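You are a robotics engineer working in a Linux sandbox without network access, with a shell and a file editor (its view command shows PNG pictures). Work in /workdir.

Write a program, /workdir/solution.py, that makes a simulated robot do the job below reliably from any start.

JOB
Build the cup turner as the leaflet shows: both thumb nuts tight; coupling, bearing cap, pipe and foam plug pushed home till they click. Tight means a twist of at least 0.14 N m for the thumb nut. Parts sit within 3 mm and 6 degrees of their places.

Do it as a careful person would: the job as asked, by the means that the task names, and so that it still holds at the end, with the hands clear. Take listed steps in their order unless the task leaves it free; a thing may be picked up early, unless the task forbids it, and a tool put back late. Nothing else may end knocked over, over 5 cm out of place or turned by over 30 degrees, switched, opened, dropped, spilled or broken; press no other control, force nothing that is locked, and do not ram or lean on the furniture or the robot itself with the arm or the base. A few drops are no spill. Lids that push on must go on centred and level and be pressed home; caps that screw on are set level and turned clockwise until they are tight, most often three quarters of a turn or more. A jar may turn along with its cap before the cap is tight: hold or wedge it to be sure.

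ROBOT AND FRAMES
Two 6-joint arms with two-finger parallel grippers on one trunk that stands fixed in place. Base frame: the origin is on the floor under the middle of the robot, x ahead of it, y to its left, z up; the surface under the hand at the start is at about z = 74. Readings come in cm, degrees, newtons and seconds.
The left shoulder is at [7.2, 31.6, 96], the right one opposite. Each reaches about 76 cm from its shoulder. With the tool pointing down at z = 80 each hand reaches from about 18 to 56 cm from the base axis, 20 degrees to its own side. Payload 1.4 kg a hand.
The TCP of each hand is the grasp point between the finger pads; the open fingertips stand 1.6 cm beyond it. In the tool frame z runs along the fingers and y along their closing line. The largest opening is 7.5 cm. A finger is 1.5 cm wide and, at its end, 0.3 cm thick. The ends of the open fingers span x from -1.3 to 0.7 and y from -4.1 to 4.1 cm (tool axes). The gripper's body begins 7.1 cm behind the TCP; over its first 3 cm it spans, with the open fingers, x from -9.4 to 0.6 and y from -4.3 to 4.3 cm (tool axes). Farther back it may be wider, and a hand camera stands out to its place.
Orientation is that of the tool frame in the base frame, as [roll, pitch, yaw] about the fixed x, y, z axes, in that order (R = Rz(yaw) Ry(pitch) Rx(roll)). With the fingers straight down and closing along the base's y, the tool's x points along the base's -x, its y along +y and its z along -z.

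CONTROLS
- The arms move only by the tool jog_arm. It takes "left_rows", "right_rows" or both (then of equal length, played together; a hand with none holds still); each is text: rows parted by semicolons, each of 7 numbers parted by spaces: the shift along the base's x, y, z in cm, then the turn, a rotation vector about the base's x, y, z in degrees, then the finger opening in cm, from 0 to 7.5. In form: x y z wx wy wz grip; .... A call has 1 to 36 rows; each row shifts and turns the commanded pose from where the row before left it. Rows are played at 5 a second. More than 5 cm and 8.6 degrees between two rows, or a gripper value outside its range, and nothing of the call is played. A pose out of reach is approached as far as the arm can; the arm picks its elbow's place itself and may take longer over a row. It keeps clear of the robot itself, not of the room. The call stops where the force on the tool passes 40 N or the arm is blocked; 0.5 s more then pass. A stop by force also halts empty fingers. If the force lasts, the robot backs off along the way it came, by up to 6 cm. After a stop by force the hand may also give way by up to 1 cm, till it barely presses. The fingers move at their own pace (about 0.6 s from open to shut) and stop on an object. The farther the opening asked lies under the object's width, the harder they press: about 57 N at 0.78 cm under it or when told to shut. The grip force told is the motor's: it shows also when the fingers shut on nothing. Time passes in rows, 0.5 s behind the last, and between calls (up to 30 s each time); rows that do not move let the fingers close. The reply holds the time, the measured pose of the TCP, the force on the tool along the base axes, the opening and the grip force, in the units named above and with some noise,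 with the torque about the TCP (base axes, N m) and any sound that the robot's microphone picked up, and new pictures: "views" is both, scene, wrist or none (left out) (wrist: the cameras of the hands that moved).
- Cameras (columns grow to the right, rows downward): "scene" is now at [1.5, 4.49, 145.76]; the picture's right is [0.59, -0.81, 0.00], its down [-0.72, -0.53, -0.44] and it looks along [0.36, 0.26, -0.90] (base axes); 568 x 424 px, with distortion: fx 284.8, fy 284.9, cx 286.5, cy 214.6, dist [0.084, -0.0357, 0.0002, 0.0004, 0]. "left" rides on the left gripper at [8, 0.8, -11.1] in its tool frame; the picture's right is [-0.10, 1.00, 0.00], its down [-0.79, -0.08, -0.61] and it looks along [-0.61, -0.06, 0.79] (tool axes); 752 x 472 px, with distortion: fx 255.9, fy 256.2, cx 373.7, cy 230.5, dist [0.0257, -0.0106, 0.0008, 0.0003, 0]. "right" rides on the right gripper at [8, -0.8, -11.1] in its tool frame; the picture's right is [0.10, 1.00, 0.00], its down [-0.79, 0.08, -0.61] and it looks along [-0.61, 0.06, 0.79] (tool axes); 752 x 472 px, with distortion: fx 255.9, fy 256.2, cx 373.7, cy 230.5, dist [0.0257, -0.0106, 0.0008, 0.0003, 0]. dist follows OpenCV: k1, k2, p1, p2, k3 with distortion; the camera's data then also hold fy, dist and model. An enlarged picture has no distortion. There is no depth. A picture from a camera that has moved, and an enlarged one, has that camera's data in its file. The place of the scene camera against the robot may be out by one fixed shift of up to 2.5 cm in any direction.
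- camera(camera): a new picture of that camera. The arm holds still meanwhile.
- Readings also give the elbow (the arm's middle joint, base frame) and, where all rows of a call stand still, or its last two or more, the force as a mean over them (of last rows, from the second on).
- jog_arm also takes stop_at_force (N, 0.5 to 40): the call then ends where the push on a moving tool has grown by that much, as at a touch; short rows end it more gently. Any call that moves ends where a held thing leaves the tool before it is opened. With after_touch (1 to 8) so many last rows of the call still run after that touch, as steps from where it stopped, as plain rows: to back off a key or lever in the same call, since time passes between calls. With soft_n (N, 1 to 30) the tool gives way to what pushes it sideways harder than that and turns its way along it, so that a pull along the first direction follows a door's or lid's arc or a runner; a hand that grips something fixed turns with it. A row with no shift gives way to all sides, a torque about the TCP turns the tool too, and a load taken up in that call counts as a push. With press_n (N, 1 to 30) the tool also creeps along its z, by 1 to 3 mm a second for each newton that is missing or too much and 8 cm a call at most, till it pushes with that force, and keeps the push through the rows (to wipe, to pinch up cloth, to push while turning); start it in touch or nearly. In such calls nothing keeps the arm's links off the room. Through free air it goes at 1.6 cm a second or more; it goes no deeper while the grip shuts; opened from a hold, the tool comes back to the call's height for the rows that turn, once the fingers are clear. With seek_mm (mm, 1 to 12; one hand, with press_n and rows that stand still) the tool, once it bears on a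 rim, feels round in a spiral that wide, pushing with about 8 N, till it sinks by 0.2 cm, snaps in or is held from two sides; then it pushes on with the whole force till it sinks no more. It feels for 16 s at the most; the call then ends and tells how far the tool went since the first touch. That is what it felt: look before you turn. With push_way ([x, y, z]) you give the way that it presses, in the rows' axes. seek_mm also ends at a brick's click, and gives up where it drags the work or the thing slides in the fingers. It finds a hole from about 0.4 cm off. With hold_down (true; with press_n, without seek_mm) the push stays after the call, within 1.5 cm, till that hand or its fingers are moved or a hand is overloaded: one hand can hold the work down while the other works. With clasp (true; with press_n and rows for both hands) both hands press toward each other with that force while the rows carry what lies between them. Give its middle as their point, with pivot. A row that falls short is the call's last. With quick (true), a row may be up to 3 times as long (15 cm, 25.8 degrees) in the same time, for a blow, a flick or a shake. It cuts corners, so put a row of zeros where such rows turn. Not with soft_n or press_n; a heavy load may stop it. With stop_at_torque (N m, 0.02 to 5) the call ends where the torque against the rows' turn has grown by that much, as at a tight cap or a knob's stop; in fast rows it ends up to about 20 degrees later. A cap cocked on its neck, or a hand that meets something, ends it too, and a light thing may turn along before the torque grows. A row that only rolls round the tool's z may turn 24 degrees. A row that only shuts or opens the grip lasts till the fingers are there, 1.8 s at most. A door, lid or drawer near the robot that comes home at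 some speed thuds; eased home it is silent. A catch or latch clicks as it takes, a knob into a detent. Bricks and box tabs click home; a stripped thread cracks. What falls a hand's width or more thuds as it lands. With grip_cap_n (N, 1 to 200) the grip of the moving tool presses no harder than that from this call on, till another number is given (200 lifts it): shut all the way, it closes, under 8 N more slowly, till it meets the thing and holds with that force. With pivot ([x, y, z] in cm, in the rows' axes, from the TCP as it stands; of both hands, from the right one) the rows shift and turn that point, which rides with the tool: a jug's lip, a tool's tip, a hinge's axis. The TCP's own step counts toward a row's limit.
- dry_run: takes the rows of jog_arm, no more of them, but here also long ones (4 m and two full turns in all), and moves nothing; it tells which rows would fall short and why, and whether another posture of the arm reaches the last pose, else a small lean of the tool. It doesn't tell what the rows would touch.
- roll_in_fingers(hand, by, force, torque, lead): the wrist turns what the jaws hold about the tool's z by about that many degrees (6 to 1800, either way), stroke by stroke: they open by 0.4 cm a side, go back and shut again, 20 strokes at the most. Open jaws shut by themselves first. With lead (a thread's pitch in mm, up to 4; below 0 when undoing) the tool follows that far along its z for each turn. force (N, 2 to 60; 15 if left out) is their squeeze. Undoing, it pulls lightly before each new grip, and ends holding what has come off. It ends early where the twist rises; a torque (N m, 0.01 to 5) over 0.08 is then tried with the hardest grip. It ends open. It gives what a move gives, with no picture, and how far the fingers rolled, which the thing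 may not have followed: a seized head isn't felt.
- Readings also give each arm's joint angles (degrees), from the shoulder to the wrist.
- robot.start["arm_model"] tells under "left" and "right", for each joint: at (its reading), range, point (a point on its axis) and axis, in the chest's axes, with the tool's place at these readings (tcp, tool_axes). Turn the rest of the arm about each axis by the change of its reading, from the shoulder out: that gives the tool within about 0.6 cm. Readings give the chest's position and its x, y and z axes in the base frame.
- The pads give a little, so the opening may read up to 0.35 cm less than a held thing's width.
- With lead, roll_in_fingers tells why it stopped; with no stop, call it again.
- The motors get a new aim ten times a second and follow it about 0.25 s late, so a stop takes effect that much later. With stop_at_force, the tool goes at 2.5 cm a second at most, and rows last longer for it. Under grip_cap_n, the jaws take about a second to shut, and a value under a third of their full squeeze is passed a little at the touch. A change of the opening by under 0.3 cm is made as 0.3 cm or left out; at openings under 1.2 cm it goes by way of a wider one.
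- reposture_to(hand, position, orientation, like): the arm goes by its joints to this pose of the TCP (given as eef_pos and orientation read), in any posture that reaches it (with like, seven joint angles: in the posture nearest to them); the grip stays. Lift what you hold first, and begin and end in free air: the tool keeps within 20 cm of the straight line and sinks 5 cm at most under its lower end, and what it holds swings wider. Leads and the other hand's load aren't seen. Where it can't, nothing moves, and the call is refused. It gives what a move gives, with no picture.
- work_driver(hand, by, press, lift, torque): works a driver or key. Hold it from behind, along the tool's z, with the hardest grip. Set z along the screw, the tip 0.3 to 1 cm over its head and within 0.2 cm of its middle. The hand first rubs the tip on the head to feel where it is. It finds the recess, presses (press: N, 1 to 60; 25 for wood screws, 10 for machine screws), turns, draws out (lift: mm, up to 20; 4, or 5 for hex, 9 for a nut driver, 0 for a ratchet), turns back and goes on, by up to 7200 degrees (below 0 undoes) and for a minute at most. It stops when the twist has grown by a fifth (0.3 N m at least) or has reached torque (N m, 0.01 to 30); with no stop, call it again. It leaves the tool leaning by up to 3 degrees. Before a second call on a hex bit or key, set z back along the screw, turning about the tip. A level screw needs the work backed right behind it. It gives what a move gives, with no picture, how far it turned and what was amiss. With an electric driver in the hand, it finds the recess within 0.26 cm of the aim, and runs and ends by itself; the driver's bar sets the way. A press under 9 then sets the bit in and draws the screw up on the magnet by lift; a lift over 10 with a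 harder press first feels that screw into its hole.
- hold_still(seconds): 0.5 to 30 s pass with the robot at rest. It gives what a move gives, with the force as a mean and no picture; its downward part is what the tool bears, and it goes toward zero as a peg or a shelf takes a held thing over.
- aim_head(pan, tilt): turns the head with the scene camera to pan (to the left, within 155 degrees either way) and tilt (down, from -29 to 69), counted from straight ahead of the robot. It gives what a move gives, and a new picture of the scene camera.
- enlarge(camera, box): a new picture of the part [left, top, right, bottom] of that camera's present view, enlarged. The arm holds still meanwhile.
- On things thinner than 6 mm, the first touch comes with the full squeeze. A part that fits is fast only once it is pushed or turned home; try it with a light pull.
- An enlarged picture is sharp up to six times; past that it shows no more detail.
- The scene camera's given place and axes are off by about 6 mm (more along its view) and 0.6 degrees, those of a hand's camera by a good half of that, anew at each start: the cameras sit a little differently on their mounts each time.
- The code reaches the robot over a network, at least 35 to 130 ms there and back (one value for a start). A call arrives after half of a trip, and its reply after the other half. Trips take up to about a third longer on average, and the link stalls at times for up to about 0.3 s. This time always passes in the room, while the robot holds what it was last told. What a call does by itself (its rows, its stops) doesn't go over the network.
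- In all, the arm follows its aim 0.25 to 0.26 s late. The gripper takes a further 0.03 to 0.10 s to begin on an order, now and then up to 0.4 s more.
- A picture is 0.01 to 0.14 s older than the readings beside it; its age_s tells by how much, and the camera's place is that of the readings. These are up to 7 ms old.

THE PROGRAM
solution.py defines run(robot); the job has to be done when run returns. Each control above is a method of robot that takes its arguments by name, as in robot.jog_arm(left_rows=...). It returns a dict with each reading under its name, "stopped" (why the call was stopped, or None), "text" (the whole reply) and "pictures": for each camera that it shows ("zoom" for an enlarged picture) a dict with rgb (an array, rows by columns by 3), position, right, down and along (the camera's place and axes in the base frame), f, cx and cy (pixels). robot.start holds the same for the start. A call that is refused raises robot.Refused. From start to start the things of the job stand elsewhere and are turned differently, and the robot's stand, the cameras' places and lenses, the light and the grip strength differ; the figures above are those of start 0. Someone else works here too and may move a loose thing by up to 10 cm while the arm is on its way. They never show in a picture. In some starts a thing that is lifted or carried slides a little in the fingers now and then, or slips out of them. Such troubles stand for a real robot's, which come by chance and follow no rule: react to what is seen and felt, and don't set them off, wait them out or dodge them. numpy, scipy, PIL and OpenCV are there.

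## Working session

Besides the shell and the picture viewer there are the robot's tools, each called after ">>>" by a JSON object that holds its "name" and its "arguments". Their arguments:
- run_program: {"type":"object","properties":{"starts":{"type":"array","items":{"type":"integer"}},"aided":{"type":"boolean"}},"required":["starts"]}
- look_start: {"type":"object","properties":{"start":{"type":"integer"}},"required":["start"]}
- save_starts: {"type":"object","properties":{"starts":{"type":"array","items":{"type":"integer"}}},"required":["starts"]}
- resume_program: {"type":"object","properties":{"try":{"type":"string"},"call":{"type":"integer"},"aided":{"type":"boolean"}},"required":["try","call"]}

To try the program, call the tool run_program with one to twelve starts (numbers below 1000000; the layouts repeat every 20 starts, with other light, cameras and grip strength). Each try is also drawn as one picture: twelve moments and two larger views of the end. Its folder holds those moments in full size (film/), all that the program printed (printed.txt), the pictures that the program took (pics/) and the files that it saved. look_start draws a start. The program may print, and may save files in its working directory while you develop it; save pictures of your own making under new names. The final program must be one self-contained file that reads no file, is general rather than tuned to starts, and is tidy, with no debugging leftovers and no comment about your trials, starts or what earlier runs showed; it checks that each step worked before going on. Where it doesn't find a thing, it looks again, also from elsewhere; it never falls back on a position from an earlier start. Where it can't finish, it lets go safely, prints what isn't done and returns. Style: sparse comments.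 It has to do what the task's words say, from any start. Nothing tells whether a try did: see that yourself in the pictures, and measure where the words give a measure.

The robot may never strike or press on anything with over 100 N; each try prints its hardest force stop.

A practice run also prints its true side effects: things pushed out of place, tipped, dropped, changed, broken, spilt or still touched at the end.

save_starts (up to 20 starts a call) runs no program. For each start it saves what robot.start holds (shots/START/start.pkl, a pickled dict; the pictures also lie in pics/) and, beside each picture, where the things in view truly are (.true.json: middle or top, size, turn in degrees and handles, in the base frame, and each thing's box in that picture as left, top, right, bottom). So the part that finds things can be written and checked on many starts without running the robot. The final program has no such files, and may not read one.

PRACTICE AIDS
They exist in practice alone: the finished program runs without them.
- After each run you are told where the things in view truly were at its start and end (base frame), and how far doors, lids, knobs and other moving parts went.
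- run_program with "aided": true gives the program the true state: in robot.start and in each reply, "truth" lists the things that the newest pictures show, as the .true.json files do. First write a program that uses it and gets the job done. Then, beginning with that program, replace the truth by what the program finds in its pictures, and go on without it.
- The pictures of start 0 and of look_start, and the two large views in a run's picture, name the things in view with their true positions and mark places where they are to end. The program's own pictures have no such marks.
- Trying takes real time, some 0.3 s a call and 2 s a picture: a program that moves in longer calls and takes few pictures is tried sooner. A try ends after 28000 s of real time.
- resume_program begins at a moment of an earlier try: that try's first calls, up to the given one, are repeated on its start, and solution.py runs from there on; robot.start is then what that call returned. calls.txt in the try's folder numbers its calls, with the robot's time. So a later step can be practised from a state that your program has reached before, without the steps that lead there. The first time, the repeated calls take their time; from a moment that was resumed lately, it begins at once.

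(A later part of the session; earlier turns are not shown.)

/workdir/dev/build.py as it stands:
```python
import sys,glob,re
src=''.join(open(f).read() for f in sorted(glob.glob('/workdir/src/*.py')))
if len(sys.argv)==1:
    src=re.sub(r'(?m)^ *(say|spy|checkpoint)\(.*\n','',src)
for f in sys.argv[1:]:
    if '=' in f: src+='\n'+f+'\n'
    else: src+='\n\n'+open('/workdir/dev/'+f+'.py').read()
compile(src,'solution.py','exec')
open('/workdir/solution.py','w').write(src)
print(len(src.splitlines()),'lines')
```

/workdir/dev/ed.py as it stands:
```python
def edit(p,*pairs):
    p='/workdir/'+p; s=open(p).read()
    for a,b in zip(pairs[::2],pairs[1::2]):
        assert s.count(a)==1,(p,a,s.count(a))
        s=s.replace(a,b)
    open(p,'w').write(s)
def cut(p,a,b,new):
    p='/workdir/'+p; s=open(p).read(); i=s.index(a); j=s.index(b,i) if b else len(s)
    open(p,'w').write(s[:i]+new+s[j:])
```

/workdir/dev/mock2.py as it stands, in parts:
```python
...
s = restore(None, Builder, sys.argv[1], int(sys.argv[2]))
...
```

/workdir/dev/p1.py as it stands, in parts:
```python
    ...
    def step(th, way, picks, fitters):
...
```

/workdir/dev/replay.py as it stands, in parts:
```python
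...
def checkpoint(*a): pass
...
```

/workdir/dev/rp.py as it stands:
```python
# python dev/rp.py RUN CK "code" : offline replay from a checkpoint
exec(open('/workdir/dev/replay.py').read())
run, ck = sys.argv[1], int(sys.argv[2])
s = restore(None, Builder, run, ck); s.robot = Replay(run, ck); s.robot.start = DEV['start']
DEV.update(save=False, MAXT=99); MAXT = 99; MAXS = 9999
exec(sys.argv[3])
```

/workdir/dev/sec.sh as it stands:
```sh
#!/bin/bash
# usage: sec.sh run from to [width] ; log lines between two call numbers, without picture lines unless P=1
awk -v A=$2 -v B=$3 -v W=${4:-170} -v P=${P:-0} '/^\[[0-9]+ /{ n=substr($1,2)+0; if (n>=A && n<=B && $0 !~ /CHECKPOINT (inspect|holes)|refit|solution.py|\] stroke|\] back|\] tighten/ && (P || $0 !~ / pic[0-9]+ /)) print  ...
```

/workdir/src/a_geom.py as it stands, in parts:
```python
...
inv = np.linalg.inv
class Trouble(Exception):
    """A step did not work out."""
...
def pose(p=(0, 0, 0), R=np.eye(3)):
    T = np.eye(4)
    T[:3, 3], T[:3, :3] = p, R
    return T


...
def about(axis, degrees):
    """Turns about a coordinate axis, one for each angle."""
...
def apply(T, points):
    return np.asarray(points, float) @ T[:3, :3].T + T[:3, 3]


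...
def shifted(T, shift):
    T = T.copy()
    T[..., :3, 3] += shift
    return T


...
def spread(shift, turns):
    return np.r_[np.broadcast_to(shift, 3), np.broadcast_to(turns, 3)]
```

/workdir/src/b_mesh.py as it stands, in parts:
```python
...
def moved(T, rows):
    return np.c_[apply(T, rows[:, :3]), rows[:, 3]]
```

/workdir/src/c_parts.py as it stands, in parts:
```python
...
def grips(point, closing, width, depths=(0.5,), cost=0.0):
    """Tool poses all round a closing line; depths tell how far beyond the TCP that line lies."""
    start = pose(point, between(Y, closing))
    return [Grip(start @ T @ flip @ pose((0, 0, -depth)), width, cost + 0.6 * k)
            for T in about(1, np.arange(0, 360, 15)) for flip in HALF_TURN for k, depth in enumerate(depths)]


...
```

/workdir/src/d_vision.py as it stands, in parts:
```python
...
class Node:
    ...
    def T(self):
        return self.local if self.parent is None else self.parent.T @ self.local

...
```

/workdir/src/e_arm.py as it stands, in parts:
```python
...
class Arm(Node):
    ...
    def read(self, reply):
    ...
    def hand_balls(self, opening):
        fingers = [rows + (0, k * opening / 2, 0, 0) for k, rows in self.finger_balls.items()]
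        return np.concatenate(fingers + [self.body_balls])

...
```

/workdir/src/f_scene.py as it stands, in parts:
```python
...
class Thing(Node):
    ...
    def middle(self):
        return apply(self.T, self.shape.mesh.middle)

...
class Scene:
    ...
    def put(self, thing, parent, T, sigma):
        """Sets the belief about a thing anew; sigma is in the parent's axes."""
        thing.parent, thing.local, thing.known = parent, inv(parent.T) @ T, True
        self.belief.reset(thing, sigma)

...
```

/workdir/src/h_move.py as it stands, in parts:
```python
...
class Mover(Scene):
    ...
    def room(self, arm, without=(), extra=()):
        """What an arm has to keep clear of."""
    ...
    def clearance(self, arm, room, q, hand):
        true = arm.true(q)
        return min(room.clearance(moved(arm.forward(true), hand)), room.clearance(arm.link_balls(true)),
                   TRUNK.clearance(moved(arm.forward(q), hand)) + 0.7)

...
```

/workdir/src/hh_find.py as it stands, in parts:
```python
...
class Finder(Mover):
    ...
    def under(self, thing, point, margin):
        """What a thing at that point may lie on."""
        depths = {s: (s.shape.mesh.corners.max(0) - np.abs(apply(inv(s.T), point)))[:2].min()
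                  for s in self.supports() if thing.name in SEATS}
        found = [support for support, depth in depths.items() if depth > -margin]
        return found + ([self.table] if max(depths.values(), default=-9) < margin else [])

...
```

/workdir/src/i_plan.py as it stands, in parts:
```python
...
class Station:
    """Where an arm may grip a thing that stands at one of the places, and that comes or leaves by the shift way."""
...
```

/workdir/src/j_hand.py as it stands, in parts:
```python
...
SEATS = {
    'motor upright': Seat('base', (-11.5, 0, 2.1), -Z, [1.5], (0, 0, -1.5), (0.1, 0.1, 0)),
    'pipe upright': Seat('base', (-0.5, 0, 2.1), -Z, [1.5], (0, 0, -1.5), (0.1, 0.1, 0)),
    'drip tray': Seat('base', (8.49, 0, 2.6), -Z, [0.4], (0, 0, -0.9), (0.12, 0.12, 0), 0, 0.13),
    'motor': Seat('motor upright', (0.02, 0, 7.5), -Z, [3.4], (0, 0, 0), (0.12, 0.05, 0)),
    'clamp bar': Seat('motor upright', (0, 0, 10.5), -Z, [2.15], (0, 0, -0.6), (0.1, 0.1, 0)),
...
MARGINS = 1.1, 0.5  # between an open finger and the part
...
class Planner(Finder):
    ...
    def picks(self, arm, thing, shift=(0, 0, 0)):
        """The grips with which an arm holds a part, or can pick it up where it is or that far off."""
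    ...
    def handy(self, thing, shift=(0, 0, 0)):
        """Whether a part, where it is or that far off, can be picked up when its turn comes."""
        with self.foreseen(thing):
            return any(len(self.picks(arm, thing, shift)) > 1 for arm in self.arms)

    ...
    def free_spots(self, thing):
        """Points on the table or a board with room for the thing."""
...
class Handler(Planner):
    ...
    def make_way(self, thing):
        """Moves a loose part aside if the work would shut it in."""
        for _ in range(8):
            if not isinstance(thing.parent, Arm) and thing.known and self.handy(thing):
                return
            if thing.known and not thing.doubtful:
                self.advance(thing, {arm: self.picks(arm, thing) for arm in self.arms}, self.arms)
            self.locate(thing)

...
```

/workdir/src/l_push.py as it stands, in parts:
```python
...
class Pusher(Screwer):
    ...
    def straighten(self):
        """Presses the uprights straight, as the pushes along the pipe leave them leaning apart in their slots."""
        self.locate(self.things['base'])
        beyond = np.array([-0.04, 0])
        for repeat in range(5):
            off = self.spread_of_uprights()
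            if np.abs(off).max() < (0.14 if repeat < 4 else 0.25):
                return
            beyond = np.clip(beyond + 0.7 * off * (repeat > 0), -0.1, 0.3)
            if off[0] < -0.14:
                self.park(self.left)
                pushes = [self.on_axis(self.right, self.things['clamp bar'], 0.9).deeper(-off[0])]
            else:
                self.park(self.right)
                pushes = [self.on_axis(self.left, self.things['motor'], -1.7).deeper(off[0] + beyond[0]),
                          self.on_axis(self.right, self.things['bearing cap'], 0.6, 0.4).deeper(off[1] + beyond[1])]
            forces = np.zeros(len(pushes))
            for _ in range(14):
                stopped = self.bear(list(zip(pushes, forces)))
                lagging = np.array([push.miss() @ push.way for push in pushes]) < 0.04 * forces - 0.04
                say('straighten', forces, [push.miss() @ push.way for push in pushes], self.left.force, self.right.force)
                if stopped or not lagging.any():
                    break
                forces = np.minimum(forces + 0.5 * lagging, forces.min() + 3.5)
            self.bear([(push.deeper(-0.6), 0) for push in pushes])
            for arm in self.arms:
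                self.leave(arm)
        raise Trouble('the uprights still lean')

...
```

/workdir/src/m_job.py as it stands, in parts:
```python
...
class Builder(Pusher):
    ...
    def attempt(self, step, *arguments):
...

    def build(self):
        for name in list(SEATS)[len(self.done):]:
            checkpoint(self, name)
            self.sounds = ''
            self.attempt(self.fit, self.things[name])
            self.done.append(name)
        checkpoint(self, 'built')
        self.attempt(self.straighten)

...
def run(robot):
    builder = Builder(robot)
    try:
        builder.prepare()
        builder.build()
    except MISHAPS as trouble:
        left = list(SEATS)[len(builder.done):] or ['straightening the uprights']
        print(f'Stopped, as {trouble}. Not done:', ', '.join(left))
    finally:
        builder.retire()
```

```bash
cd /workdir && for r in 070_start127 070_start128 070_start129 070_start139 070_start125 070_start133 070_start132 070_start124; do echo "== $r"; grep -v "route\|refit\| pic[0-9]" runs/$r/log.txt | grep -B3 "TROUBLE" | grep -v "^--\|ways" | sed 's/  */ /g' | cut -c1-150 | head -26; done
```

```text
== 070_start127
[497 1144s] press 22 0.15 [ 0.06 -0.08 -0. ] [-1. -0.5 20.7] None
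[501 1150s] pressed 24 0.15 None False
[505 1155s] cap stands -0.02
[505 1155s] TROUBLE the bearing cap does not click
[519 1192s] gripped bearing cap 1.20 1.74 [-0.06 -0.24 -0.33 -0.53 -0.02 0.03]
[519 1192s] TROUBLE the fingers missed the bearing cap
== 070_start128
[323 710s] fed 0.42 [ 0.1 -0.1 2.9] [ 0.13 -0.22 0.42]
[328 722s] try 1 [-0.04 0.04 -0. ] 0.73
[329 724s] fed 0.49 [1. 3.1 2.7] [ 0.21 -0.17 0.49]
[333 734s] TROUBLE the right hand meets something
[351 769s] fed 0.53 [-2.8 -3.8 3.2] [0.19 0.13 0.53]
[356 781s] try 2 [ 0.01 -0.08 0. ] 0.81
[357 784s] fed 0.56 [-1.4 -3.2 -1.1] [ 0.26 -0.28 0.56]
[361 794s] TROUBLE the right hand meets something
[591 1370s] press 22 0.22 [ 0.01 -0.21 -0. ] [ 0. -0.1 23.6] None
[595 1377s] pressed 24 0.22 None False
[599 1382s] cap stands -0.01
[599 1382s] TROUBLE the bearing cap does not click
[614 1424s] gripped bearing cap 1.20 1.70 [-0.02 0.11 -0.13 0.14 0.01 0.07]
[614 1424s] TROUBLE the fingers missed the bearing cap
[627 1448s] gripped bearing cap 1.20 1.70 [ 0.01 -0.07 0.06 -0.22 0.09 -0.05]
[627 1448s] TROUBLE the fingers missed the bearing cap
== 070_start129
[607 1480s] press 22 0.12 [-0.04 -0.01 0. ] [ 0.4 -0.9 23.5] None
[611 1486s] pressed 24 0.12 None False
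[617 1506s] cap stands 0.01
[617 1506s] TROUBLE the bearing cap does not click
[874 2165s] touch left 9.49 [ 0.56 -0.66 -0.5 ] [-0.26 -0.71 0.65]
[877 2176s] touch right 7.92 [-0.44 0.74 -0.51] [-0.78 -0.03 0.63]
[882 2191s] straighten [0. 0.] (0.19 0.21) [-0.5 -0.2 -0.7] [1.9 1.4 0.2]
[885 2195s] TROUBLE the uprights still lean
== 070_start139
[197 406s] CHECKPOINT inspect
[197 406s] inspect first nut [ 0.52 0.44 -0.73] ((82.67 1.21 B1 1 1) (14.81 0.80 B1 178 1) (8.34 0.77 B1 90 0) (0.39 0.71 B1 42 42))
[201 418s] TROUBLE the first nut is not where it was
[548 1242s] press 22 0.38 [-0.22 -0.23 0.01] [ 1.1 1.4 20.9] None
[552 1250s] pressed 24 0.38 None False
[556 1254s] cap stands -0.01
[556 1254s] TROUBLE the bearing cap does not click
[668 1516s] gripped bearing cap 1.20 1.05 [ 0.03 -0.12 -0.1 0.01 -0.32 0.02]
[669 1518s] lifted [-1.8 0.1 -0.9] [-0.29 -0.19 0.55 0.11 0.79 -0.11]
[670 1519s] TROUBLE no grip is found for the bearing cap
[692 1564s] hold [-0.01 0.01 -0.02 -0.44 -0.36 0.15] 0.00
[694 1567s] jog_arm stopped in row 4 (right hand): the held thing left the tool; the commanded pose is now the measured one
[694 1567s] TROUBLE the right arm was stopped
[806 1816s] gripped bearing cap 1.20 1.08 [-0.06 0. 0.02 -0.11 0.15 0.04]
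[807 1818s] lifted [ 0.3 -0.5 -0.8] [-0.12 0.07 1.01 -0.02 0.09 -0.11]
[808 1820s] TROUBLE no grip is found for the bearing cap
== 070_start125
== 070_start133
[625 1464s] pressed 24 0.46 None False
[629 1469s] again False (bush)
[629 1469s] cap stands 0.00
[629 1469s] TROUBLE the bearing cap does not click
== 070_start132
[416 965s] CHECKPOINT bush
[418 975s] again False (base pipe bush foam)
[418 975s] TROUBLE the bush is not where it was
[483 1147s] inspect bearing cap [ 0.68 0. -0.73] ((82.45 1.12 table 94 6) (51.45 0.97 table 8 8) (48.48 0.92 table 14 14) (29.94 0.82 table 16 16))
[490 1172s] TROUBLE the left hand meets something
[589 1432s] press 22 0.34 [ 0.35 -0.21 0.01] [-0.9 3.8 20. ] None
[593 1439s] pressed 24 0.34 None False
[599 1457s] cap stands -0.01
[599 1457s] TROUBLE the bearing cap does not click
[779 1889s] CHECKPOINT foam plug
[785 1916s] again True (base tray foam)
[785 1916s] TROUBLE the foam plug is not where it was
== 070_start124
[173 371s] CHECKPOINT inspect
[173 371s] inspect clamp bar [-0.52 0.44 -0.73] ((113.85 1.02 B1 1 1) (59.49 0.80 B1 90 1) (58.75 0.79 B1 89 1) (48.66 0.73 B1 136 46))
[175 378s] TROUBLE the clamp bar is not where it was
```

```bash
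cd /workdir && P=1 dev/sec.sh 070_start128 599 640 200 | grep -v route | cut -c1-200; dev/sec.sh 070_start129 800 900 150 | grep "lean\|straighten" | cut -c1-150
```

```text
[599 1382s] pic115 left x6.0 0.8s B2:0.83/129(0.04) PU:0.57/174(0.02) pipe:0.72/108(0.04) foam:0.50/221(0.04) bush:0.38/316(0.02) tray:0.43/52(0.02) cap:0.68/375(0.01)
[599 1382s] cap stands -0.01
[599 1382s] TROUBLE the bearing cap does not click
[601 1385s] pic116 scene x4.5 0.2s base:0.80/310(0.03) B1:0.86/34(0.00) B2:0.65/78(0.01) PU:0.68/71(0.03) MU:0.70/49(0.03) motor:0.54/15(0.03) coup:0.58/49(0.03) bush:0.64/59(0.03) tray:0.73/215(0.0
[601 1385s] ways bearing cap target (5 6) ((18.76 right True) (19.80 left True))
[606 1410s] pic117 right x1.0 0.5s base:0.62/126(0.35) B1:0.82/104(0.35) B2:0.80/177(0.36) PU:0.46/40(0.34) MU:0.57/40(0.34) motor:0.50/43(0.32) pipe:0.74/102(0.41) foam:0.65/106(0.36) coup:0.67/58(
[608 1412s] pic118 right x2.2 0.4s base:0.65/282(0.17) B2:0.75/107(0.11) PU:0.44/118(0.17) MU:0.62/73(0.20) motor:0.39/86(0.18) coup:0.58/152(0.17) bush:0.44/111(0.15) tray:0.63/312(0.14) cap:0.56/2
[614 1424s] gripped bearing cap 1.20 1.70 [-0.02 0.11 -0.13 0.14 0.01 0.07]
[614 1424s] TROUBLE the fingers missed the bearing cap
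[618 1429s] pic119 scene x4.5 0.1s 
[618 1429s] ways bearing cap target (6 5) ((18.66 right True) (20.00 left True))
[620 1435s] pic120 right x1.0 0.7s base:0.66/140(0.22) leaflet:0.79/105(0.26) B1:0.78/106(0.23) B2:0.82/173(0.20) PU:0.57/42(0.22) MU:0.57/51(0.22) motor:0.48/41(0.22) pipe:0.71/95(0.22) foam:0.63/9
[622 1437s] pic121 right x2.4 0.7s base:0.74/254(0.27) B1:0.83/10(0.40) B2:0.75/64(0.18) PU:0.45/106(0.27) MU:0.71/68(0.32) motor:0.49/66(0.29) coup:0.58/159(0.28) bush:0.64/116(0.24) tray:0.61/298(
[627 1448s] gripped bearing cap 1.20 1.70 [ 0.01 -0.07 0.06 -0.22 0.09 -0.05]
[627 1448s] TROUBLE the fingers missed the bearing cap
[631 1452s] pic122 scene x4.5 0.1s base:0.78/69(0.03) B2:0.56/26(0.02) PU:0.59/21(0.03) MU:0.75/21(0.03) motor:0.68/29(0.03) coup:0.62/56(0.03) bush:0.48/45(0.03) tray:0.79/105(0.03) cap:0.68/51(0.0
[631 1452s] ways bearing cap target (3 1) ((27.42 right True) (22.86 left True))
[635 1474s] pic123 left x1.0 0.6s base:0.68/229(0.09) leaflet:0.76/64(0.09) B1:0.83/92(0.08) B2:0.76/143(0.12) PU:0.55/63(0.09) MU:0.58/65(0.08) motor:0.45/41(0.08) pipe:0.64/76(0.12) foam:0.59/83(0
[637 1476s] pic124 left x3.2 0.6s base:0.59/138(0.15) leaflet:0.83/52(0.22) B2:0.77/49(0.24) PU:0.43/127(0.14) MU:0.36/11(0.13) coup:0.55/132(0.11) bush:0.76/141(0.12) tray:0.52/186(0.16) cap:0.49/2
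[807 1967s] lean -0.27 0.19 ([-0.03 0.06 0.04 -0.09 -1.86 0.1 ] [ 0.03 0.04 -0.01 -0.09 0.99 -0.11])
[815 1994s] straighten [0. 0.] (0.10 -0.07) [ 0.4 2. -2.9] [-2.8 -2.6 1.2]
[816 1995s] straighten [0. 0.5] (0.01 0.07) [ 1. 0.6 -0.6] [ 0.3 -0.6 -0.1]
[825 2015s] lean 0.08 0.15 ([ 0.03 0.07 0.06 -0.09 0.35 0.05] [ 0.07 0.04 -0.03 -0.19 0.46 -0.03])
[833 2045s] straighten [0. 0.] (-0.13 0.23) [ 0. -0.1 -0.4] [-3.3 -2.2 -0.1]
[834 2047s] straighten [0.5 0. ] (0.04 0.26) [ 0.2 -0.1 0.2] [-0.3 -2.1 1. ]
[843 2067s] lean 0.27 0.07 ([ 0.09 0.05 0.1 -0.09 1.36 0.08] [ 0.02 0.01 -0.04 -0.21 0.26 -0.07])
[849 2096s] straighten [0.] (0.27) [0.1 0.4 1. ] [ 0.9 3.1 -0.9]
[857 2117s] lean 0.03 0.19 ([-0.01 0.05 0.01 -0.26 0.33 -0.01] [ 0.07 0.03 -0.07 -0.18 0.73 0.02])
[865 2145s] straighten [0. 0.] (0.05 0.09) [ 0.3 3. -0.9] [2.5 1.6 0.5]
[874 2165s] lean 0.02 -0.31 ([-0.01 0.04 0.03 -0.24 0.25 0.01] [ 0.05 0.02 -0.04 -0.26 -2.12 0. ])
[882 2191s] straighten [0. 0.] (0.19 0.21) [-0.5 -0.2 -0.7] [1.9 1.4 0.2]
[885 2195s] TROUBLE the uprights still lean
[893 2214s] lean 0.06 -0.18 ([-0.01 0.03 0.07 -0.24 0.51 0.02] [ 0.01 0. -0.02 -0.31 -1.15 -0.03])
```

```bash
cd /workdir && dev/sec.sh 070_start129 886 990 150 | grep "lean\|straighten" | cut -c1-150; for f in runs/0{69,70}_start*/log.txt; do echo -n "$(basename $(dirname $f)): "; grep "\] lean" $f | awk '{printf "(%s %s) ", $4, $5}'; echo; done
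```

```text
[893 2214s] lean 0.06 -0.18 ([-0.01 0.03 0.07 -0.24 0.51 0.02] [ 0.01 0. -0.02 -0.31 -1.15 -0.03])
[901 2241s] straighten [0. 0.] (0.13 -0.09) [ 0.6 0.4 -0.5] [-1. -0.9 0. ]
[902 2242s] straighten [0. 0.5] (0.02 0.01) [ 0.3 0.5 -0.6] [ 0.1 -1.1 -0.7]
[911 2262s] lean 0.06 -0.16 ([-0.01 0.03 0.07 -0.26 0.54 0.02] [ 0.02 0. -0.03 -0.29 -1.07 0.01])
[919 2289s] straighten [0. 0.] (0.07 0.15) [ 0.1 0.5 -0.3] [1.8 1. 0. ]
[928 2309s] lean 0.04 -0.22 ([-0.02 0.02 0.05 -0.33 0.41 0. ] [ 0.02 -0. -0.02 -0.34 -1.43 -0.03])
[936 2336s] straighten [0. 0.] (0.07 0.28) [ 0.5 -0.5 -0.1] [2.8 2.9 0.2]
[945 2355s] lean 0.24 0.07 ([ 0.08 0.02 0.12 -0.19 1.19 0.02] [ 0.02 -0.01 -0.04 -0.32 0.29 -0.06])
[951 2379s] straighten [0.] (-0.10) [-0.1 -1.6 1.2] [-0.3 -1.5 0.7]
[952 2381s] straighten [0.5] (0.04) [ 0.4 -0.5 -0.8] [-1.3 -3.7 0.6]
[960 2402s] lean 0.13 0.13 ([ 0.04 0.05 0.04 -0.3 0.69 -0.07] [ 0.06 0.01 -0.04 -0.27 0.46 -0.05])
069_start112: (-0.23 0.30) (-0.02 -0.19) (0.10 0.02) 
069_start113: (-0.31 0.30) (-0.06 0.09) 
069_start114: 
069_start115: (-0.28 0.08) (-0.15 0.06) (-0.05 -0.17) (-0.05 -0.15) (-0.05 -0.09) 
069_start116: (-0.34 0.19) (-0.15 0.04) (-0.04 0.01) 
069_start117: (-0.26 0.16) (-0.00 0.04) 
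069_start118: (-0.29 0.19) (0.02 0.05) 
069_start119: 
069_start120: (-0.10 0.11) 
069_start121: (-0.28 0.20) (0.02 0.16) (0.05 0.01) 
069_start122: (-0.38 0.13) (-0.18 0.16) (0.07 0.06) 
069_start123: (-0.25 0.24) (0.01 0.11) 
070_start124: (-0.15 0.10) (-0.00 0.09) 
070_start125: (-0.13 0.19) (-0.02 0.04) 
070_start126: (-0.21 0.02) (-0.03 -0.08) 
070_start127: (-0.29 0.13) (0.04 0.17) (0.24 0.04) (-0.06 0.10) 
070_start128: (-0.31 0.11) (0.02 0.06) 
070_start129: (-0.27 0.19) (0.08 0.15) (0.27 0.07) (0.03 0.19) (0.02 -0.31) (0.06 -0.18) (0.06 -0.16) (0.04 -0.22) (0.24 0.07) (0.13 0.13) 
070_start130: 
070_start131: 
070_start132: (-0.31 0.23) (0.02 0.10) 
070_start133: (-0.28 0.16) (0.04 0.04) 
070_start134: 
070_start139: (-0.26 0.21) (-0.02 -0.05) 
```

```bash
cd /workdir && cat dev/mock.py | head -70; echo ------; cat dev/mock2.py; echo -----; cat dev/mock3.py | head -30; grep -n "def restore" -A22 dev/hooks.py; cat dev/t8.py
```

```text
# offline smoke test of the whole logic with ideal arms and eyes: python dev/mock.py layout first_step [score]
exec(open('/workdir/dev/ts.py').read())
M = dict(width={}, caps=0, score=float(sys.argv[3]) if len(sys.argv) > 3 else 0.6)
_give = Arm.give
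def jog(self, plans, midway=None, **o):
    for arm, aims in plans.items():
        assert np.isfinite(np.array(aims, float)).all(); arm.order = arm.order if midway is None else midway
        arm.rows(arm.aim, aims[-1], 1); arm.aim = aims[-1]; arm.q = aims[-1] - M.pop('lead' + arm.side, 0); arm.correct(arm.errors, 0)
        arm.opening = max(arm.order, M['width'].get(arm, 0)); arm.force = 0 * Z; arm.moment = np.array([0, 0, 0.3])
Mover.jog = jog
_feed = Handler.feed
Handler.feed = lambda self, arm, T, force: _feed(self, arm, T, 0 * force)
_bear = Pusher.bear
def bear(self, loads):
    if loads[0][1] > 10 and not (self.done[-1] == 'bush' and M['caps'] == 0): self.sounds += 'snap'
    return _bear(self, [(p._replace(T=p.arm.T), 0) for p, f in loads])
Pusher.bear = bear
_cap = Pusher.press_cap
def press_cap(self, cap):
    if not M['caps']: cap.local[2, 3] -= 0.13
    _cap(self, cap); M['caps'] += 1
Pusher.press_cap = press_cap
_take = Handler.take
def take(self, arm, thing, grip):
    M['width'][arm] = grip.width - 0.1; return _take(self, arm, thing, grip)
Handler.take = take
_touch = Pusher.touch
def touch(self, arms, *a):
    for arm in arms: M['width'][arm] = 0
    return _touch(self, arms, *a)
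Pusher.touch = touch
_screw = Screwer.screw
def screw(self, arm, nut):
    M['width'] = {a: 2.1 for a in self.arms}; _screw(self, arm, nut)
Screwer.screw = screw
_sq = Pusher.squeeze_home
def sq(self, c): _sq(self, c); self.sounds += 'snap'
Pusher.squeeze_home = sq
Scene.picture = lambda self, camera, *a: self.lenses[camera]
Scene.aim_head = lambda self, p: self.lenses['scene']
Scene.match = lambda self, pic: {t: (M['score'] if isinstance(t.parent, Arm) else 0.6, 50) for t in self.known()}
Scene.register = _register
Scene.call = lambda self, name, **k: {}
Finder.confirm = lambda self, t: t.known
def checkpoint(s, label): say('STEP', label)
_say = say
def say(*a):
    if not a[0].startswith((' ', 'press', 'stroke', 'tighten', 'back', 'try', 'hold')) or 'V' in os.environ: _say(*a)
n, first = int(sys.argv[1]), sys.argv[2]
s = upto(n, first); s.done = list(itertools.takewhile(first.__ne__, SEATS))
for a in s.arms: a.aim = a.q
s.build(); s.retire()
------
# the mock from a checkpoint: python dev/mock2.py RUN CK
src = open('/workdir/dev/mock.py').read().split("n, first = ")[0].replace("float(sys.argv[3]) if len(sys.argv) > 3 else 0.6", "0.6")
exec(src)
s = restore(None, Builder, sys.argv[1], int(sys.argv[2]))
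for a in s.arms: a.aim = a.q
if len(sys.argv) > 3: exec(sys.argv[3])
s.build(); s.retire()
-----
# the mock with a shifted base: python dev/mock3.py LAYOUT STEP SEED
src = open('/workdir/dev/mock.py').read().split("n, first = ")[0].replace("float(sys.argv[3]) if len(sys.argv) > 3 else 0.6", "0.6")
exec(src)
n, first = int(sys.argv[1]), sys.argv[2]
s = upto(n, first); s.done = list(itertools.takewhile(first.__ne__, SEATS))
rng = np.random.default_rng(int(sys.argv[3]) * 100 + n); b = s.base
clutter = Solids(s.clutter([b] + [s.things[k] for k in s.done]))
for k in range(50):
    T = nudged(b.T, np.r_[rng.uniform(-3, 3), rng.uniform(-1, 1), 0, 0, 0, rng.uniform(-6, 6)])
    if clutter.clearance(moved(T, FOOT)) > 0.3 and awkward(T) < awkward(b.T) + 1.2: b.local = inv(s.table.T) @ T; break
for a in s.arms: a.aim = a.q
print('base', b.T[:2, 3], heading(b.T[:3, 0]))
s.build(); s.retire(); print('FINISHED')
108:def restore(robot, cls, run, call):
109-    D = pickle.load(open(f'/workdir/runs/{run}/ck_{call}.pkl', 'rb')); D['start'] = pickle.load(open(f'/workdir/runs/{run}/start.pkl', 'rb'))
110-    class R: start = D['start']; Refused = KeyError
111-    s = cls(R); s.robot = robot; DEV.update(start=D['start'], calls=D['calls'], n=D['n'])
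112-    s.belief.P, s.head.parent.local, s.belief.nodes = D['P'], D['mount'], []
113-    vars(s).update(D['scene'])
114-    for k, p, v in D['nodes']:
115-        n = unkey(s, k); vars(n).update(v); s.belief.nodes.append(n)
116-        if p: n.parent = unkey(s, p)
117-    for k, o in D.get('offsets', {}).items(): s.things[k].item = Item(s.things[k].shape.mesh, s.things[k], o)
118-    s.done = list(D.get('done', []))
119-    for k, (i, flip) in D.get('kits', {}).items(): s.things[k].kit = KITS[i], flip
120-    for a, k in zip(s.arms, D['held']):
121-        a.held = unkey(s, k); q = a.q
122-        if robot is not None: a.read(robot.start); say('resumed', a.q - q)
123-    if robot is None: s.robot = R
124-    else: robot.start.update({k: v for k, v in D['start'].items() if k.endswith('eef_pos')})
125-    return s
126-
127-def run(robot):
128-    try:
129-        main(robot)
130-    except Exception:
def judge(s):
    if 'truth' not in s.robot.start: return
    s.aim_head(s.base.T[:3, 3]); tr = s.call('hold_still', seconds=0.5)['truth']
    b = [t for t in tr if t['name'] == 'turner base'][0]; B = pose((*b['centre'][:2], 74), rot(b['yaw'] * Z)); W = {'base': SAME}; out = []
    for name, seat in SEATS.items():
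        W[name] = W[seat.host] @ pose(seat.at); th = s.things[name]; want = apply(W[name], th.shape.mesh.middle)
        ts = [t for t in tr if t['name'].endswith(TN.get(name, name))]
        if not ts: out.append(nm(th) + ':unseen'); continue
        d = min((apply(inv(B), t['centre']) - want for t in ts), key=norm)
        if norm(d) > 0.2: out.append(f'{nm(th)}{d.round(2)}')
    print('JUDGE', ' '.join(out) or 'all within 0.2'); say('JUDGE', out)

def main(robot):
    s = begin(robot, Builder)
    try:
        if not s.done and 'RESUME' not in globals(): s.prepare()
        elif not s.done and globals().get('PREP'):
            s.survey = lambda: None; s.prepare()
        s.build()
    except Trouble as t:
        say('GAVE UP', t); print('GAVE UP', t)
    finally:
        print(f"t={DEV['t']:.0f}", 'done:', len(s.done), 'troubles:', DEV.get('troubles'))
    s.retire()
    if len(s.done) == 12: judge(s)
```

```bash
cd /workdir && export OMP_NUM_THREADS=1 OPENBLAS_NUM_THREADS=1; python - <<'E'
exec(open('/workdir/dev/ed.py').read())
edit('src/m_job.py',
"""    def build(self):
        for name in list(SEATS)[len(self.done):]:
            checkpoint(self, name)
            self.sounds = ''
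            self.attempt(self.fit, self.things[name])
            self.done.append(name)
""","""    def undone(self):
        return [name for name in SEATS if name not in self.done]

    def shut_in(self, thing):
        \"\"\"Whether a part lies loose between the uprights, while the pipe upright can still be taken out.\"\"\"
        x, y, z = apply(inv(self.base.T), thing.middle())
        lies = not (thing.fitted or isinstance(thing.parent, Arm)) and -13 < x < 3 and abs(y) < 7 and z < 6
        return lies and 'pipe upright' in self.done and 'bearing cap' not in self.done

    def dig_out(self, thing):
        for name in ('bush', 'pipe upright'):
            if name in self.done:
                self.done.remove(name)
                self.attempt(self.make_way, self.things[name])
        self.attempt(self.make_way, thing)

    def build(self):
        digs = 0
        while self.undone():
            thing, self.sounds = self.things[self.undone()[0]], ''
            checkpoint(self, thing.name)
            try:
                self.attempt(self.fit, thing)
                self.done.append(thing.name)
            except Trouble:
                digs += 1
                if digs > 2 or not self.shut_in(thing):
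                    raise
                self.dig_out(thing)
""",
"left = list(SEATS)[len(builder.done):] or","left = builder.undone() or")
edit('src/j_hand.py',
"""            if not isinstance(thing.parent, Arm) and thing.known and self.handy(thing):
""","""            if thing.known and not (thing.fitted or isinstance(thing.parent, Arm)) and self.handy(thing):
""",
'"""Moves a loose part aside if the work would shut it in."""','"""Lays a part aside if it is in its seat, or if the work would shut it in."""')
edit('src/l_push.py',
"if np.abs(off).max() < (0.14 if repeat < 4 else 0.25):","if (np.abs(off) < np.array([0.14, 0.17]) + 0.02 * repeat).all():")
E
python dev/build.py hooks t8 MAXT=9 MAXS=4200; cat > /tmp/dig.py <<'E'
t=s.things[NAME]; b=s.base
s.put(t,b,shifted(pose(R=b.T[:3,:3])@t.shape.rests[0], apply(b.T,(-6,0,2.1))),spread(0.1,1))
def search(self,things,*a):
    for t in things: t.known=True
Finder.search=search
Planner.sweeps=lambda self,t: iter(())
E
(timeout 500 python -u dev/mock2.py 070_start130 226 "NAME='first nut'
$(cat /tmp/dig.py)" > /tmp/d1.txt 2>&1 &) ; timeout 500 python -u dev/mock2.py 070_start126 536 "NAME='bearing cap'
$(cat /tmp/dig.py)" > /tmp/d2.txt 2>&1; sleep 5; for f in /tmp/d1.txt /tmp/d2.txt; do grep "STEP\|TROUBLE\|ways\|Error\|Trouble" $f | sed 's/^\[[^]]*\] //' | uniq -c | cut -c1-100 | head -48; echo; done
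```

```text
3101 lines
      1 STEP first nut
      1 ways first nut target (0 0) ()
      1 TROUBLE no grip is found for the first nut
      1 ways first nut target (0 0) ()
      1 TROUBLE no grip is found for the first nut
      1 ways first nut target (0 0) ()
      1 TROUBLE no grip is found for the first nut
      1 ways first nut target (0 0) ()
      1 TROUBLE no grip is found for the first nut
      1 ways first nut target (0 0) ()
      1 TROUBLE no grip is found for the first nut
      1 ways first nut target (0 0) ()
      1 TROUBLE no grip is found for the first nut
      1 ways pipe upright outlet (36 17) ()
      1 ways pipe upright outlet (36 17) ((33.72 right True) (34.30 left True))
      1 ways pipe upright outlet (0 1) ()
      1 ways pipe upright outlet (0 1) ((32.56 right True))
      1 TROUBLE the left arm finds no way
      1 ways pipe upright outlet (0 1) ()
      1 ways pipe upright outlet (0 1) ((32.56 right True))

      1 STEP bearing cap
      1 ways bearing cap target (0 0) ()
      1 TROUBLE no grip is found for the bearing cap
      1 ways bearing cap target (0 0) ()
      1 TROUBLE no grip is found for the bearing cap
      1 ways bearing cap target (0 0) ()
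      1 TROUBLE no grip is found for the bearing cap
      1 ways bearing cap target (0 0) ()
      1 TROUBLE no grip is found for the bearing cap
      1 ways bearing cap target (0 0) ()
      1 TROUBLE no grip is found for the bearing cap
      1 ways bearing cap target (0 0) ()
      1 TROUBLE no grip is found for the bearing cap
      1 ways bush outlet (48 0) ((3.16 left False))
      1 ways bush outlet (1 0) ((2.37 left False))
      1 ways pipe upright outlet (37 3) ()
      1 ways pipe upright outlet (37 3) ((33.67 left False) (39.99 right False) (38.86 right True) (
      1 ways pipe upright outlet (1 0) ()
      1 ways pipe upright outlet (1 0) ((27.83 left False) (36.84 left True))
      1 STEP pipe upright
      1 ways pipe upright target (0 0) ()
      1 TROUBLE no grip is found for the pipe upright
      1 ways pipe upright target (0 0) ()
      1 TROUBLE no grip is found for the pipe upright
      1 ways pipe upright target (0 0) ()
      1 TROUBLE no grip is found for the pipe upright
      1 ways pipe upright target (0 0) ()
      1 TROUBLE no grip is found for the pipe upright
      1 ways pipe upright target (0 0) ()
      1 TROUBLE no grip is found for the pipe upright
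      1 ways pipe upright target (0 0) ()
      1 TROUBLE no grip is found for the pipe upright
      1     raise Trouble(f'no grip is found for the {thing.name}')
      1 Trouble: no grip is found for the pipe upright
```

```bash
cd /workdir; sed -n '/^def upright/,/^def make_motor/p' src/c_parts.py; grep -H -B6 "left the tool" runs/0[5-7][0-9]_start*/log.txt | grep "ways\|left the tool" | grep -B1 "left the tool" | grep ways | sed 's/runs.//; s/.log.txt//' | awk '{print $1,$4,$5}' | tr '\n' ';' | cut -c1-1500; grep -h "placed\|stays" /dev/null; tail -3 /tmp/d1.txt | cut -c1-100
```

```text
def upright(thickness, top, radius, mouth, stud, stud_top):
    half = [(2.3, -1.5), (2.5, -1.3), (2.5, 0), (5, 0), (5, top - 0.4), (4.6, top), (radius + mouth, top),
            (radius, top - mouth)]
    arc = [(radius * np.cos(a), 7.5 - radius * np.sin(a)) for a in np.linspace(0, np.pi, 13)]
    xs, pin = (-thickness / 2, thickness / 2), [(0, top - 0.3), (0.3, top - 0.3), (0.3, stud_top - 0.08),
                                                (0.22, stud_top), (0, stud_top)]
    mesh = Mesh(prism(half + arc + [(-y, z) for y, z in half[::-1]], *xs, LEVEL),
                *[lathe(pin, pose((0, y, 0)), 16) for y in (-stud, stud)])
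    blocks = [block(xs, (-2.5, 2.5), (-1.5, 0)), block(xs, (-5, 5), (0, 7.5 - radius))]
    for s in (-1, 1):
        blocks += [block(xs, (s * radius, s * 5), (0, top)), rod(0.3, top, stud_top, pose((0, s * stud, 0)))]
    prong = (radius + 5) / 2
    holds = grips((0, prong - 0.3, 6.5), X, thickness) + grips((0, prong, 7.5), X, thickness, cost=0.5)
    holds += grips((0, 0, 4.6), X, thickness, cost=-0.5) + grips((0, prong, 8.2), Y, 5 - radius, (0.7,), 3)
    return Shape(mesh, blocks, [SAME, rest(X, thickness / 2), rest(Y, 5)], holds, HALF_TURN, 'wood')


def beam(width, length, height, holes, twins, colour):
    size = [(-v / 2, v / 2) for v in (width, length, height)]
    rings = [(np.array([0, y, s * height / 2]), s * Z, 0.355) for y in (-holes, holes) for s in (1, -1)]
    holds = grips((0, 0, 0), X, width, (1.1, 1.4)) + grips((0, 0, 0), Z, height, (1.1, 1.4), 1)
    for axis, size_across in ((X, width), (Z, height)):
        holds += grips((0, 0.27 * length, 0), axis, size_across, (1.1, 1.4), 2.5)
    rests = [rest(Z, height / 2), rest(X, width / 2)]
    return Shape(Mesh(box(*size), rings=rings), [block(*size)], rests, holds, twins, colour)


def make_base():
    hollows = [((-12.45, -10.55), (-2.55, 2.55), 1.7), ((-1.15, 0.15), (-2.55, 2.55), 1.7),
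               ((2.89, 14.09), (-2.92, 2.92), 0.4)]
    blocks = [block((-15, 15), (s * 2.9, s * 6), (0, 2.1)) for s in (-1, 1)]
    for x0, x1, top in ((-15, -12.45, 2.1), (-12.45, -10.55, 0.4), (-10.55, 2.89, 2.1), (2.89, 15, 1.7)):
        blocks.append(block((x0, x1), (-3, 3), (0, top)))
    return Shape(Mesh(plate((-15, 15), (-6, 6), (0.3, 2.1), hollows)), blocks, [SAME], colour='wood', top=2.1)


def make_motor():
053_start29-[709 foam plug;054_start24-[574 foam plug;056_start38-[621 foam plug;057_start42-[633 foam plug;057_start53-[885 foam plug;057_start56-[617 foam plug;057_start57-[603 foam plug;058_start61-[662 foam plug;058_start62-[723 foam plug;058_start70-[652 foam plug;058_start71-[736 foam plug;058_start73-[848 foam plug;058_start78-[607 foam plug;061_start64-[600 foam plug;061_start69-[710 foam plug;061_start80-[549 foam plug;061_start86-[737 foam plug;061_start89-[762 foam plug;061_start94-[652 foam plug;061_start95-[743 foam plug;061_start96-[550 foam plug;061_start97-[653 foam plug;061_start99-[575 foam plug;069_start112-[345 coupling outlet;070_start139-[690 bearing cap;
[226 0s] TROUBLE the left arm finds no way
[226 0s] ways pipe upright outlet (0 1) ()
[226 0s] ways pipe upright outlet (0 1) ((32.53 right True))
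```

```bash
cd /workdir && export OMP_NUM_THREADS=1 OPENBLAS_NUM_THREADS=1; pkill -f mock2; cat > /tmp/u.py <<'E'
for name in ('pipe upright','motor upright'):
  t=s.things[name]
  print(name,len(t.shape.grips),len(t.shape.stands), [ (g.width) for g in t.shape.grips].count(t.shape.grips[-1].width))
  fs=s.free_spots(t); print(len(fs))
  for spot in fs[::max(1,len(fs)//6)]:
    sup=s.under(t,spot,0)[0]; out=[]
    for yaw in (0,90,180,270):
        T=shifted(about(2,yaw)@t.shape.rests[1],spot); T=shifted(T,(spot-apply(T,t.shape.mesh.middle))*(1,1,0))
        s.put(t,sup,T,spread(0.1,1))
        out.append([len(s.picks(a,t)) for a in s.arms])
    print(spot,out)
E
python dev/rp.py 070_start126 536 "$(cat /tmp/u.py)" 2>&1 | cut -c1-200; grep -c "" /tmp/d2.txt; grep -h "TROUBLE.*slipped\|left the tool" runs/0[4-7][0-9]_start*/log.txt | wc -l; for f in runs/0[4-7][0-9]_start*/log.txt; do awk '/CHECKPOINT/ && !/inspect|holes/{s=$4" "$5} /slipped out|left the tool/{print s}' $f | uniq; done | sort | uniq -c
```

```text
pipe upright 108 2 32
29
[50.   16.   73.47] [[0, 0], [0, 0], [0, 0], [0, 0]]
[52.   20.   73.47] [[0, 0], [0, 0], [0, 0], [0, 0]]
[52.   28.   73.47] [[0, 0], [0, 0], [0, 0], [0, 0]]
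[52.   76.   73.47] [[0, 0], [0, 0], [0, 0], [0, 0]]
[54.   24.   73.47] [[0, 0], [0, 0], [0, 0], [0, 0]]
[54.   32.   73.47] [[0, 0], [0, 0], [0, 0], [0, 0]]
[58.   76.   73.47] [[0, 0], [0, 0], [0, 0], [0, 0]]
[62.   76.   73.47] [[0, 0], [0, 0], [0, 0], [0, 0]]
motor upright 95 2 32
6
[52.   16.   73.47] [[0, 0], [0, 0], [0, 0], [0, 0]]
[52.   18.   73.47] [[0, 0], [0, 0], [0, 0], [0, 0]]
[52.   20.   73.47] [[0, 0], [0, 0], [0, 0], [0, 0]]
[52.   22.   73.47] [[0, 0], [0, 0], [0, 0], [0, 0]]
[52.   24.   73.47] [[0, 0], [0, 0], [0, 0], [0, 0]]
[52.   26.   73.47] [[0, 0], [0, 0], [0, 0], [0, 0]]
58
64
      1 bearing cap
      2 coupling 
      1 drip tray
     43 foam plug
      1 motor 
      1 motor upright
      1 second nut
      3 surveyed 
```

```bash
cd /workdir && export OMP_NUM_THREADS=1 OPENBLAS_NUM_THREADS=1; sed -n '/^def grips/,/^class Shape/p' src/c_parts.py; cat > /tmp/u.py <<'E'
for name in ('pipe upright','motor upright'):
  t=s.things[name]
  print(name,[(g.T[:3,2].round(1).tolist(),g.T[:3,3].round(1).tolist()) for g in t.shape.grips if g.width>2 and abs(g.T[0,2])>0.9])
  for spot in ([52,20,s.table.T[2,3]],[30,30,s.table.T[2,3]+2.1]):
    spot=np.array(spot); sup=s.table
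    for yaw in (0,90):
        T=shifted(about(2,yaw)@t.shape.rests[1],spot); T=shifted(T,(spot-apply(T,t.shape.mesh.middle))*(1,1,0))
        s.put(t,sup,T,spread(0.1,1)); a=s.left
        st=Station(a,t.shape.grips,t.T@t.twins,4*Z,s.room(a,(t,s.right)),MARGINS)
        gs=np.argwhere(np.isfinite(st.rough))
        print(yaw,len(gs),sorted([round(st.room.clearance(moved(st.poses[g,k],a.hand_balls(st.grips[g].width))),2) for g,k in gs])[-4:], len(s.picks(a,t)))
E
python dev/rp.py 070_start126 72 "$(cat /tmp/u.py)" 2>&1 | cut -c1-400; grep -l "CHECKPOINT" runs/0[4-7][0-9]_start*/log.txt | while read f; do awk -v f=$f '/CHECKPOINT/ && !/inspect|holes/{s=$4" "$5} /slipped out|left the tool/{if (s ~ /upright/) print f, $0}' $f; done | cut -c1-120
```

```text
def grips(point, closing, width, depths=(0.5,), cost=0.0):
    """Tool poses all round a closing line; depths tell how far beyond the TCP that line lies."""
    start = pose(point, between(Y, closing))
    return [Grip(start @ T @ flip @ pose((0, 0, -depth)), width, cost + 0.6 * k)
            for T in about(1, np.arange(0, 360, 15)) for flip in HALF_TURN for k, depth in enumerate(depths)]


def rest(up, height):
    return pose((0, 0, height), between(up, Z))


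class Shape:
pipe upright [([1.0, -0.0, 0.3], [-0.7, 3.3, 8.0]), ([1.0, -0.0, 0.0], [-0.7, 3.3, 8.2]), ([1.0, -0.0, 0.0], [-0.7, 3.3, 8.2]), ([1.0, -0.0, -0.3], [-0.7, 3.3, 8.4]), ([1.0, -0.0, -0.3], [-0.7, 3.3, 8.4]), ([-1.0, 0.0, -0.3], [0.7, 3.2, 8.4]), ([-1.0, 0.0, -0.3], [0.7, 3.2, 8.4]), ([-1.0, 0.0, -0.0], [0.7, 3.2, 8.2]), ([-1.0, 0.0, -0.0], [0.7, 3.2, 8.2]), ([-1.0, 0.0, 0.3], [0.7, 3.2, 8.0])]
0 10 [np.float64(-0.32), np.float64(-0.32), np.float64(-0.21), np.float64(-0.21)] 0
90 12 [np.float64(-0.21), np.float64(-0.21), np.float64(-0.21), np.float64(-0.17)] 0
0 17 [np.float64(1.77), np.float64(1.77), np.float64(1.87), np.float64(1.88)] 2
90 28 [np.float64(1.69), np.float64(1.72), np.float64(1.73), np.float64(1.75)] 7
motor upright [([1.0, -0.0, 0.3], [-0.7, 3.8, 8.0]), ([1.0, -0.0, 0.0], [-0.7, 3.8, 8.2]), ([1.0, -0.0, 0.0], [-0.7, 3.8, 8.2]), ([1.0, -0.0, -0.3], [-0.7, 3.8, 8.4]), ([1.0, -0.0, -0.3], [-0.7, 3.8, 8.4]), ([-1.0, 0.0, -0.3], [0.7, 3.8, 8.4]), ([-1.0, 0.0, -0.3], [0.7, 3.8, 8.4]), ([-1.0, 0.0, -0.0], [0.7, 3.8, 8.2]), ([-1.0, 0.0, -0.0], [0.7, 3.8, 8.2]), ([-1.0, 0.0, 0.3], [0.7, 3.8, 8.0])]
0 10 [np.float64(-0.02), np.float64(-0.01), np.float64(0.09), np.float64(0.09)] 0
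90 12 [np.float64(0.09), np.float64(0.09), np.float64(0.1), np.float64(0.13)] 1
0 12 [np.float64(-0.58), np.float64(-0.58), np.float64(-0.38), np.float64(-0.38)] 0
90 30 [np.float64(-0.38), np.float64(-0.38), np.float64(-0.38), np.float64(-0.38)] 0
runs/042_start36/log.txt [38 64s]     jog_arm stopped in row 4 (left hand): the held thing left the tool; the commanded 
```

```bash
cd /workdir && export OMP_NUM_THREADS=1 OPENBLAS_NUM_THREADS=1; python - <<'E'
exec(open('/workdir/dev/ed.py').read())
edit('src/c_parts.py',"Y, 5 - radius, (0.7,), 3)","Y, 5 - radius, (0.7, 1.15), 3)")
E
python dev/build.py hooks t8 MAXT=9 MAXS=4200; cat >> /tmp/dig.py <<'E'
MAXT=99
def confirm(self,t): t.doubtful=False; return t.known
Finder.confirm=confirm
_att=Builder.attempt
def attempt(self,step,*a):
    if step.__name__=='fit' and a[0] is t and self.shut_in(t): raise Trouble('x')
    return _att(self,step,*a)
Builder.attempt=attempt
E
(timeout 300 python -u dev/mock2.py 070_start130 226 "NAME='first nut'
$(cat /tmp/dig.py)" > /tmp/d1.txt 2>&1 &) ; timeout 300 python -u dev/mock2.py 070_start126 536 "NAME='bearing cap'
$(cat /tmp/dig.py)" > /tmp/d2.txt 2>&1; sleep 5; for f in /tmp/d1.txt /tmp/d2.txt; do grep "STEP\|TROUBLE\|ways\|Error\|Trouble" $f | sed 's/^\[[^]]*\] //' | uniq -c | cut -c1-100 | head -30; echo; done
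```

```text
3101 lines
      1 STEP first nut
      1 ways pipe upright outlet (48 24) ((39.49 right True) (38.50 left True))
      1 ways pipe upright outlet (1 0) ((37.76 left True))
      1 ways pipe upright outlet (0 1) ((27.03 right False) (41.17 right True))
      1 ways first nut outlet (22 4) ((6.00 left False) (10.31 right False))
      1 ways first nut outlet (1 0) ((4.28 left False))

      1 STEP bearing cap
      1 ways bush outlet (48 0) ((3.16 left False))
      1 ways bush outlet (1 0) ((2.37 left False))
      1 ways pipe upright outlet (49 6) ((43.67 right True))
      1 ways pipe upright outlet (0 1) ((38.25 right True))
      1 ways pipe upright outlet (1 0) ((26.69 left False))
      6 TROUBLE no grip is found for the bearing cap
      1 Trouble: x
      1     raise Trouble(f'no grip is found for the {thing.name}')
      1 Trouble: no grip is found for the bearing cap
```

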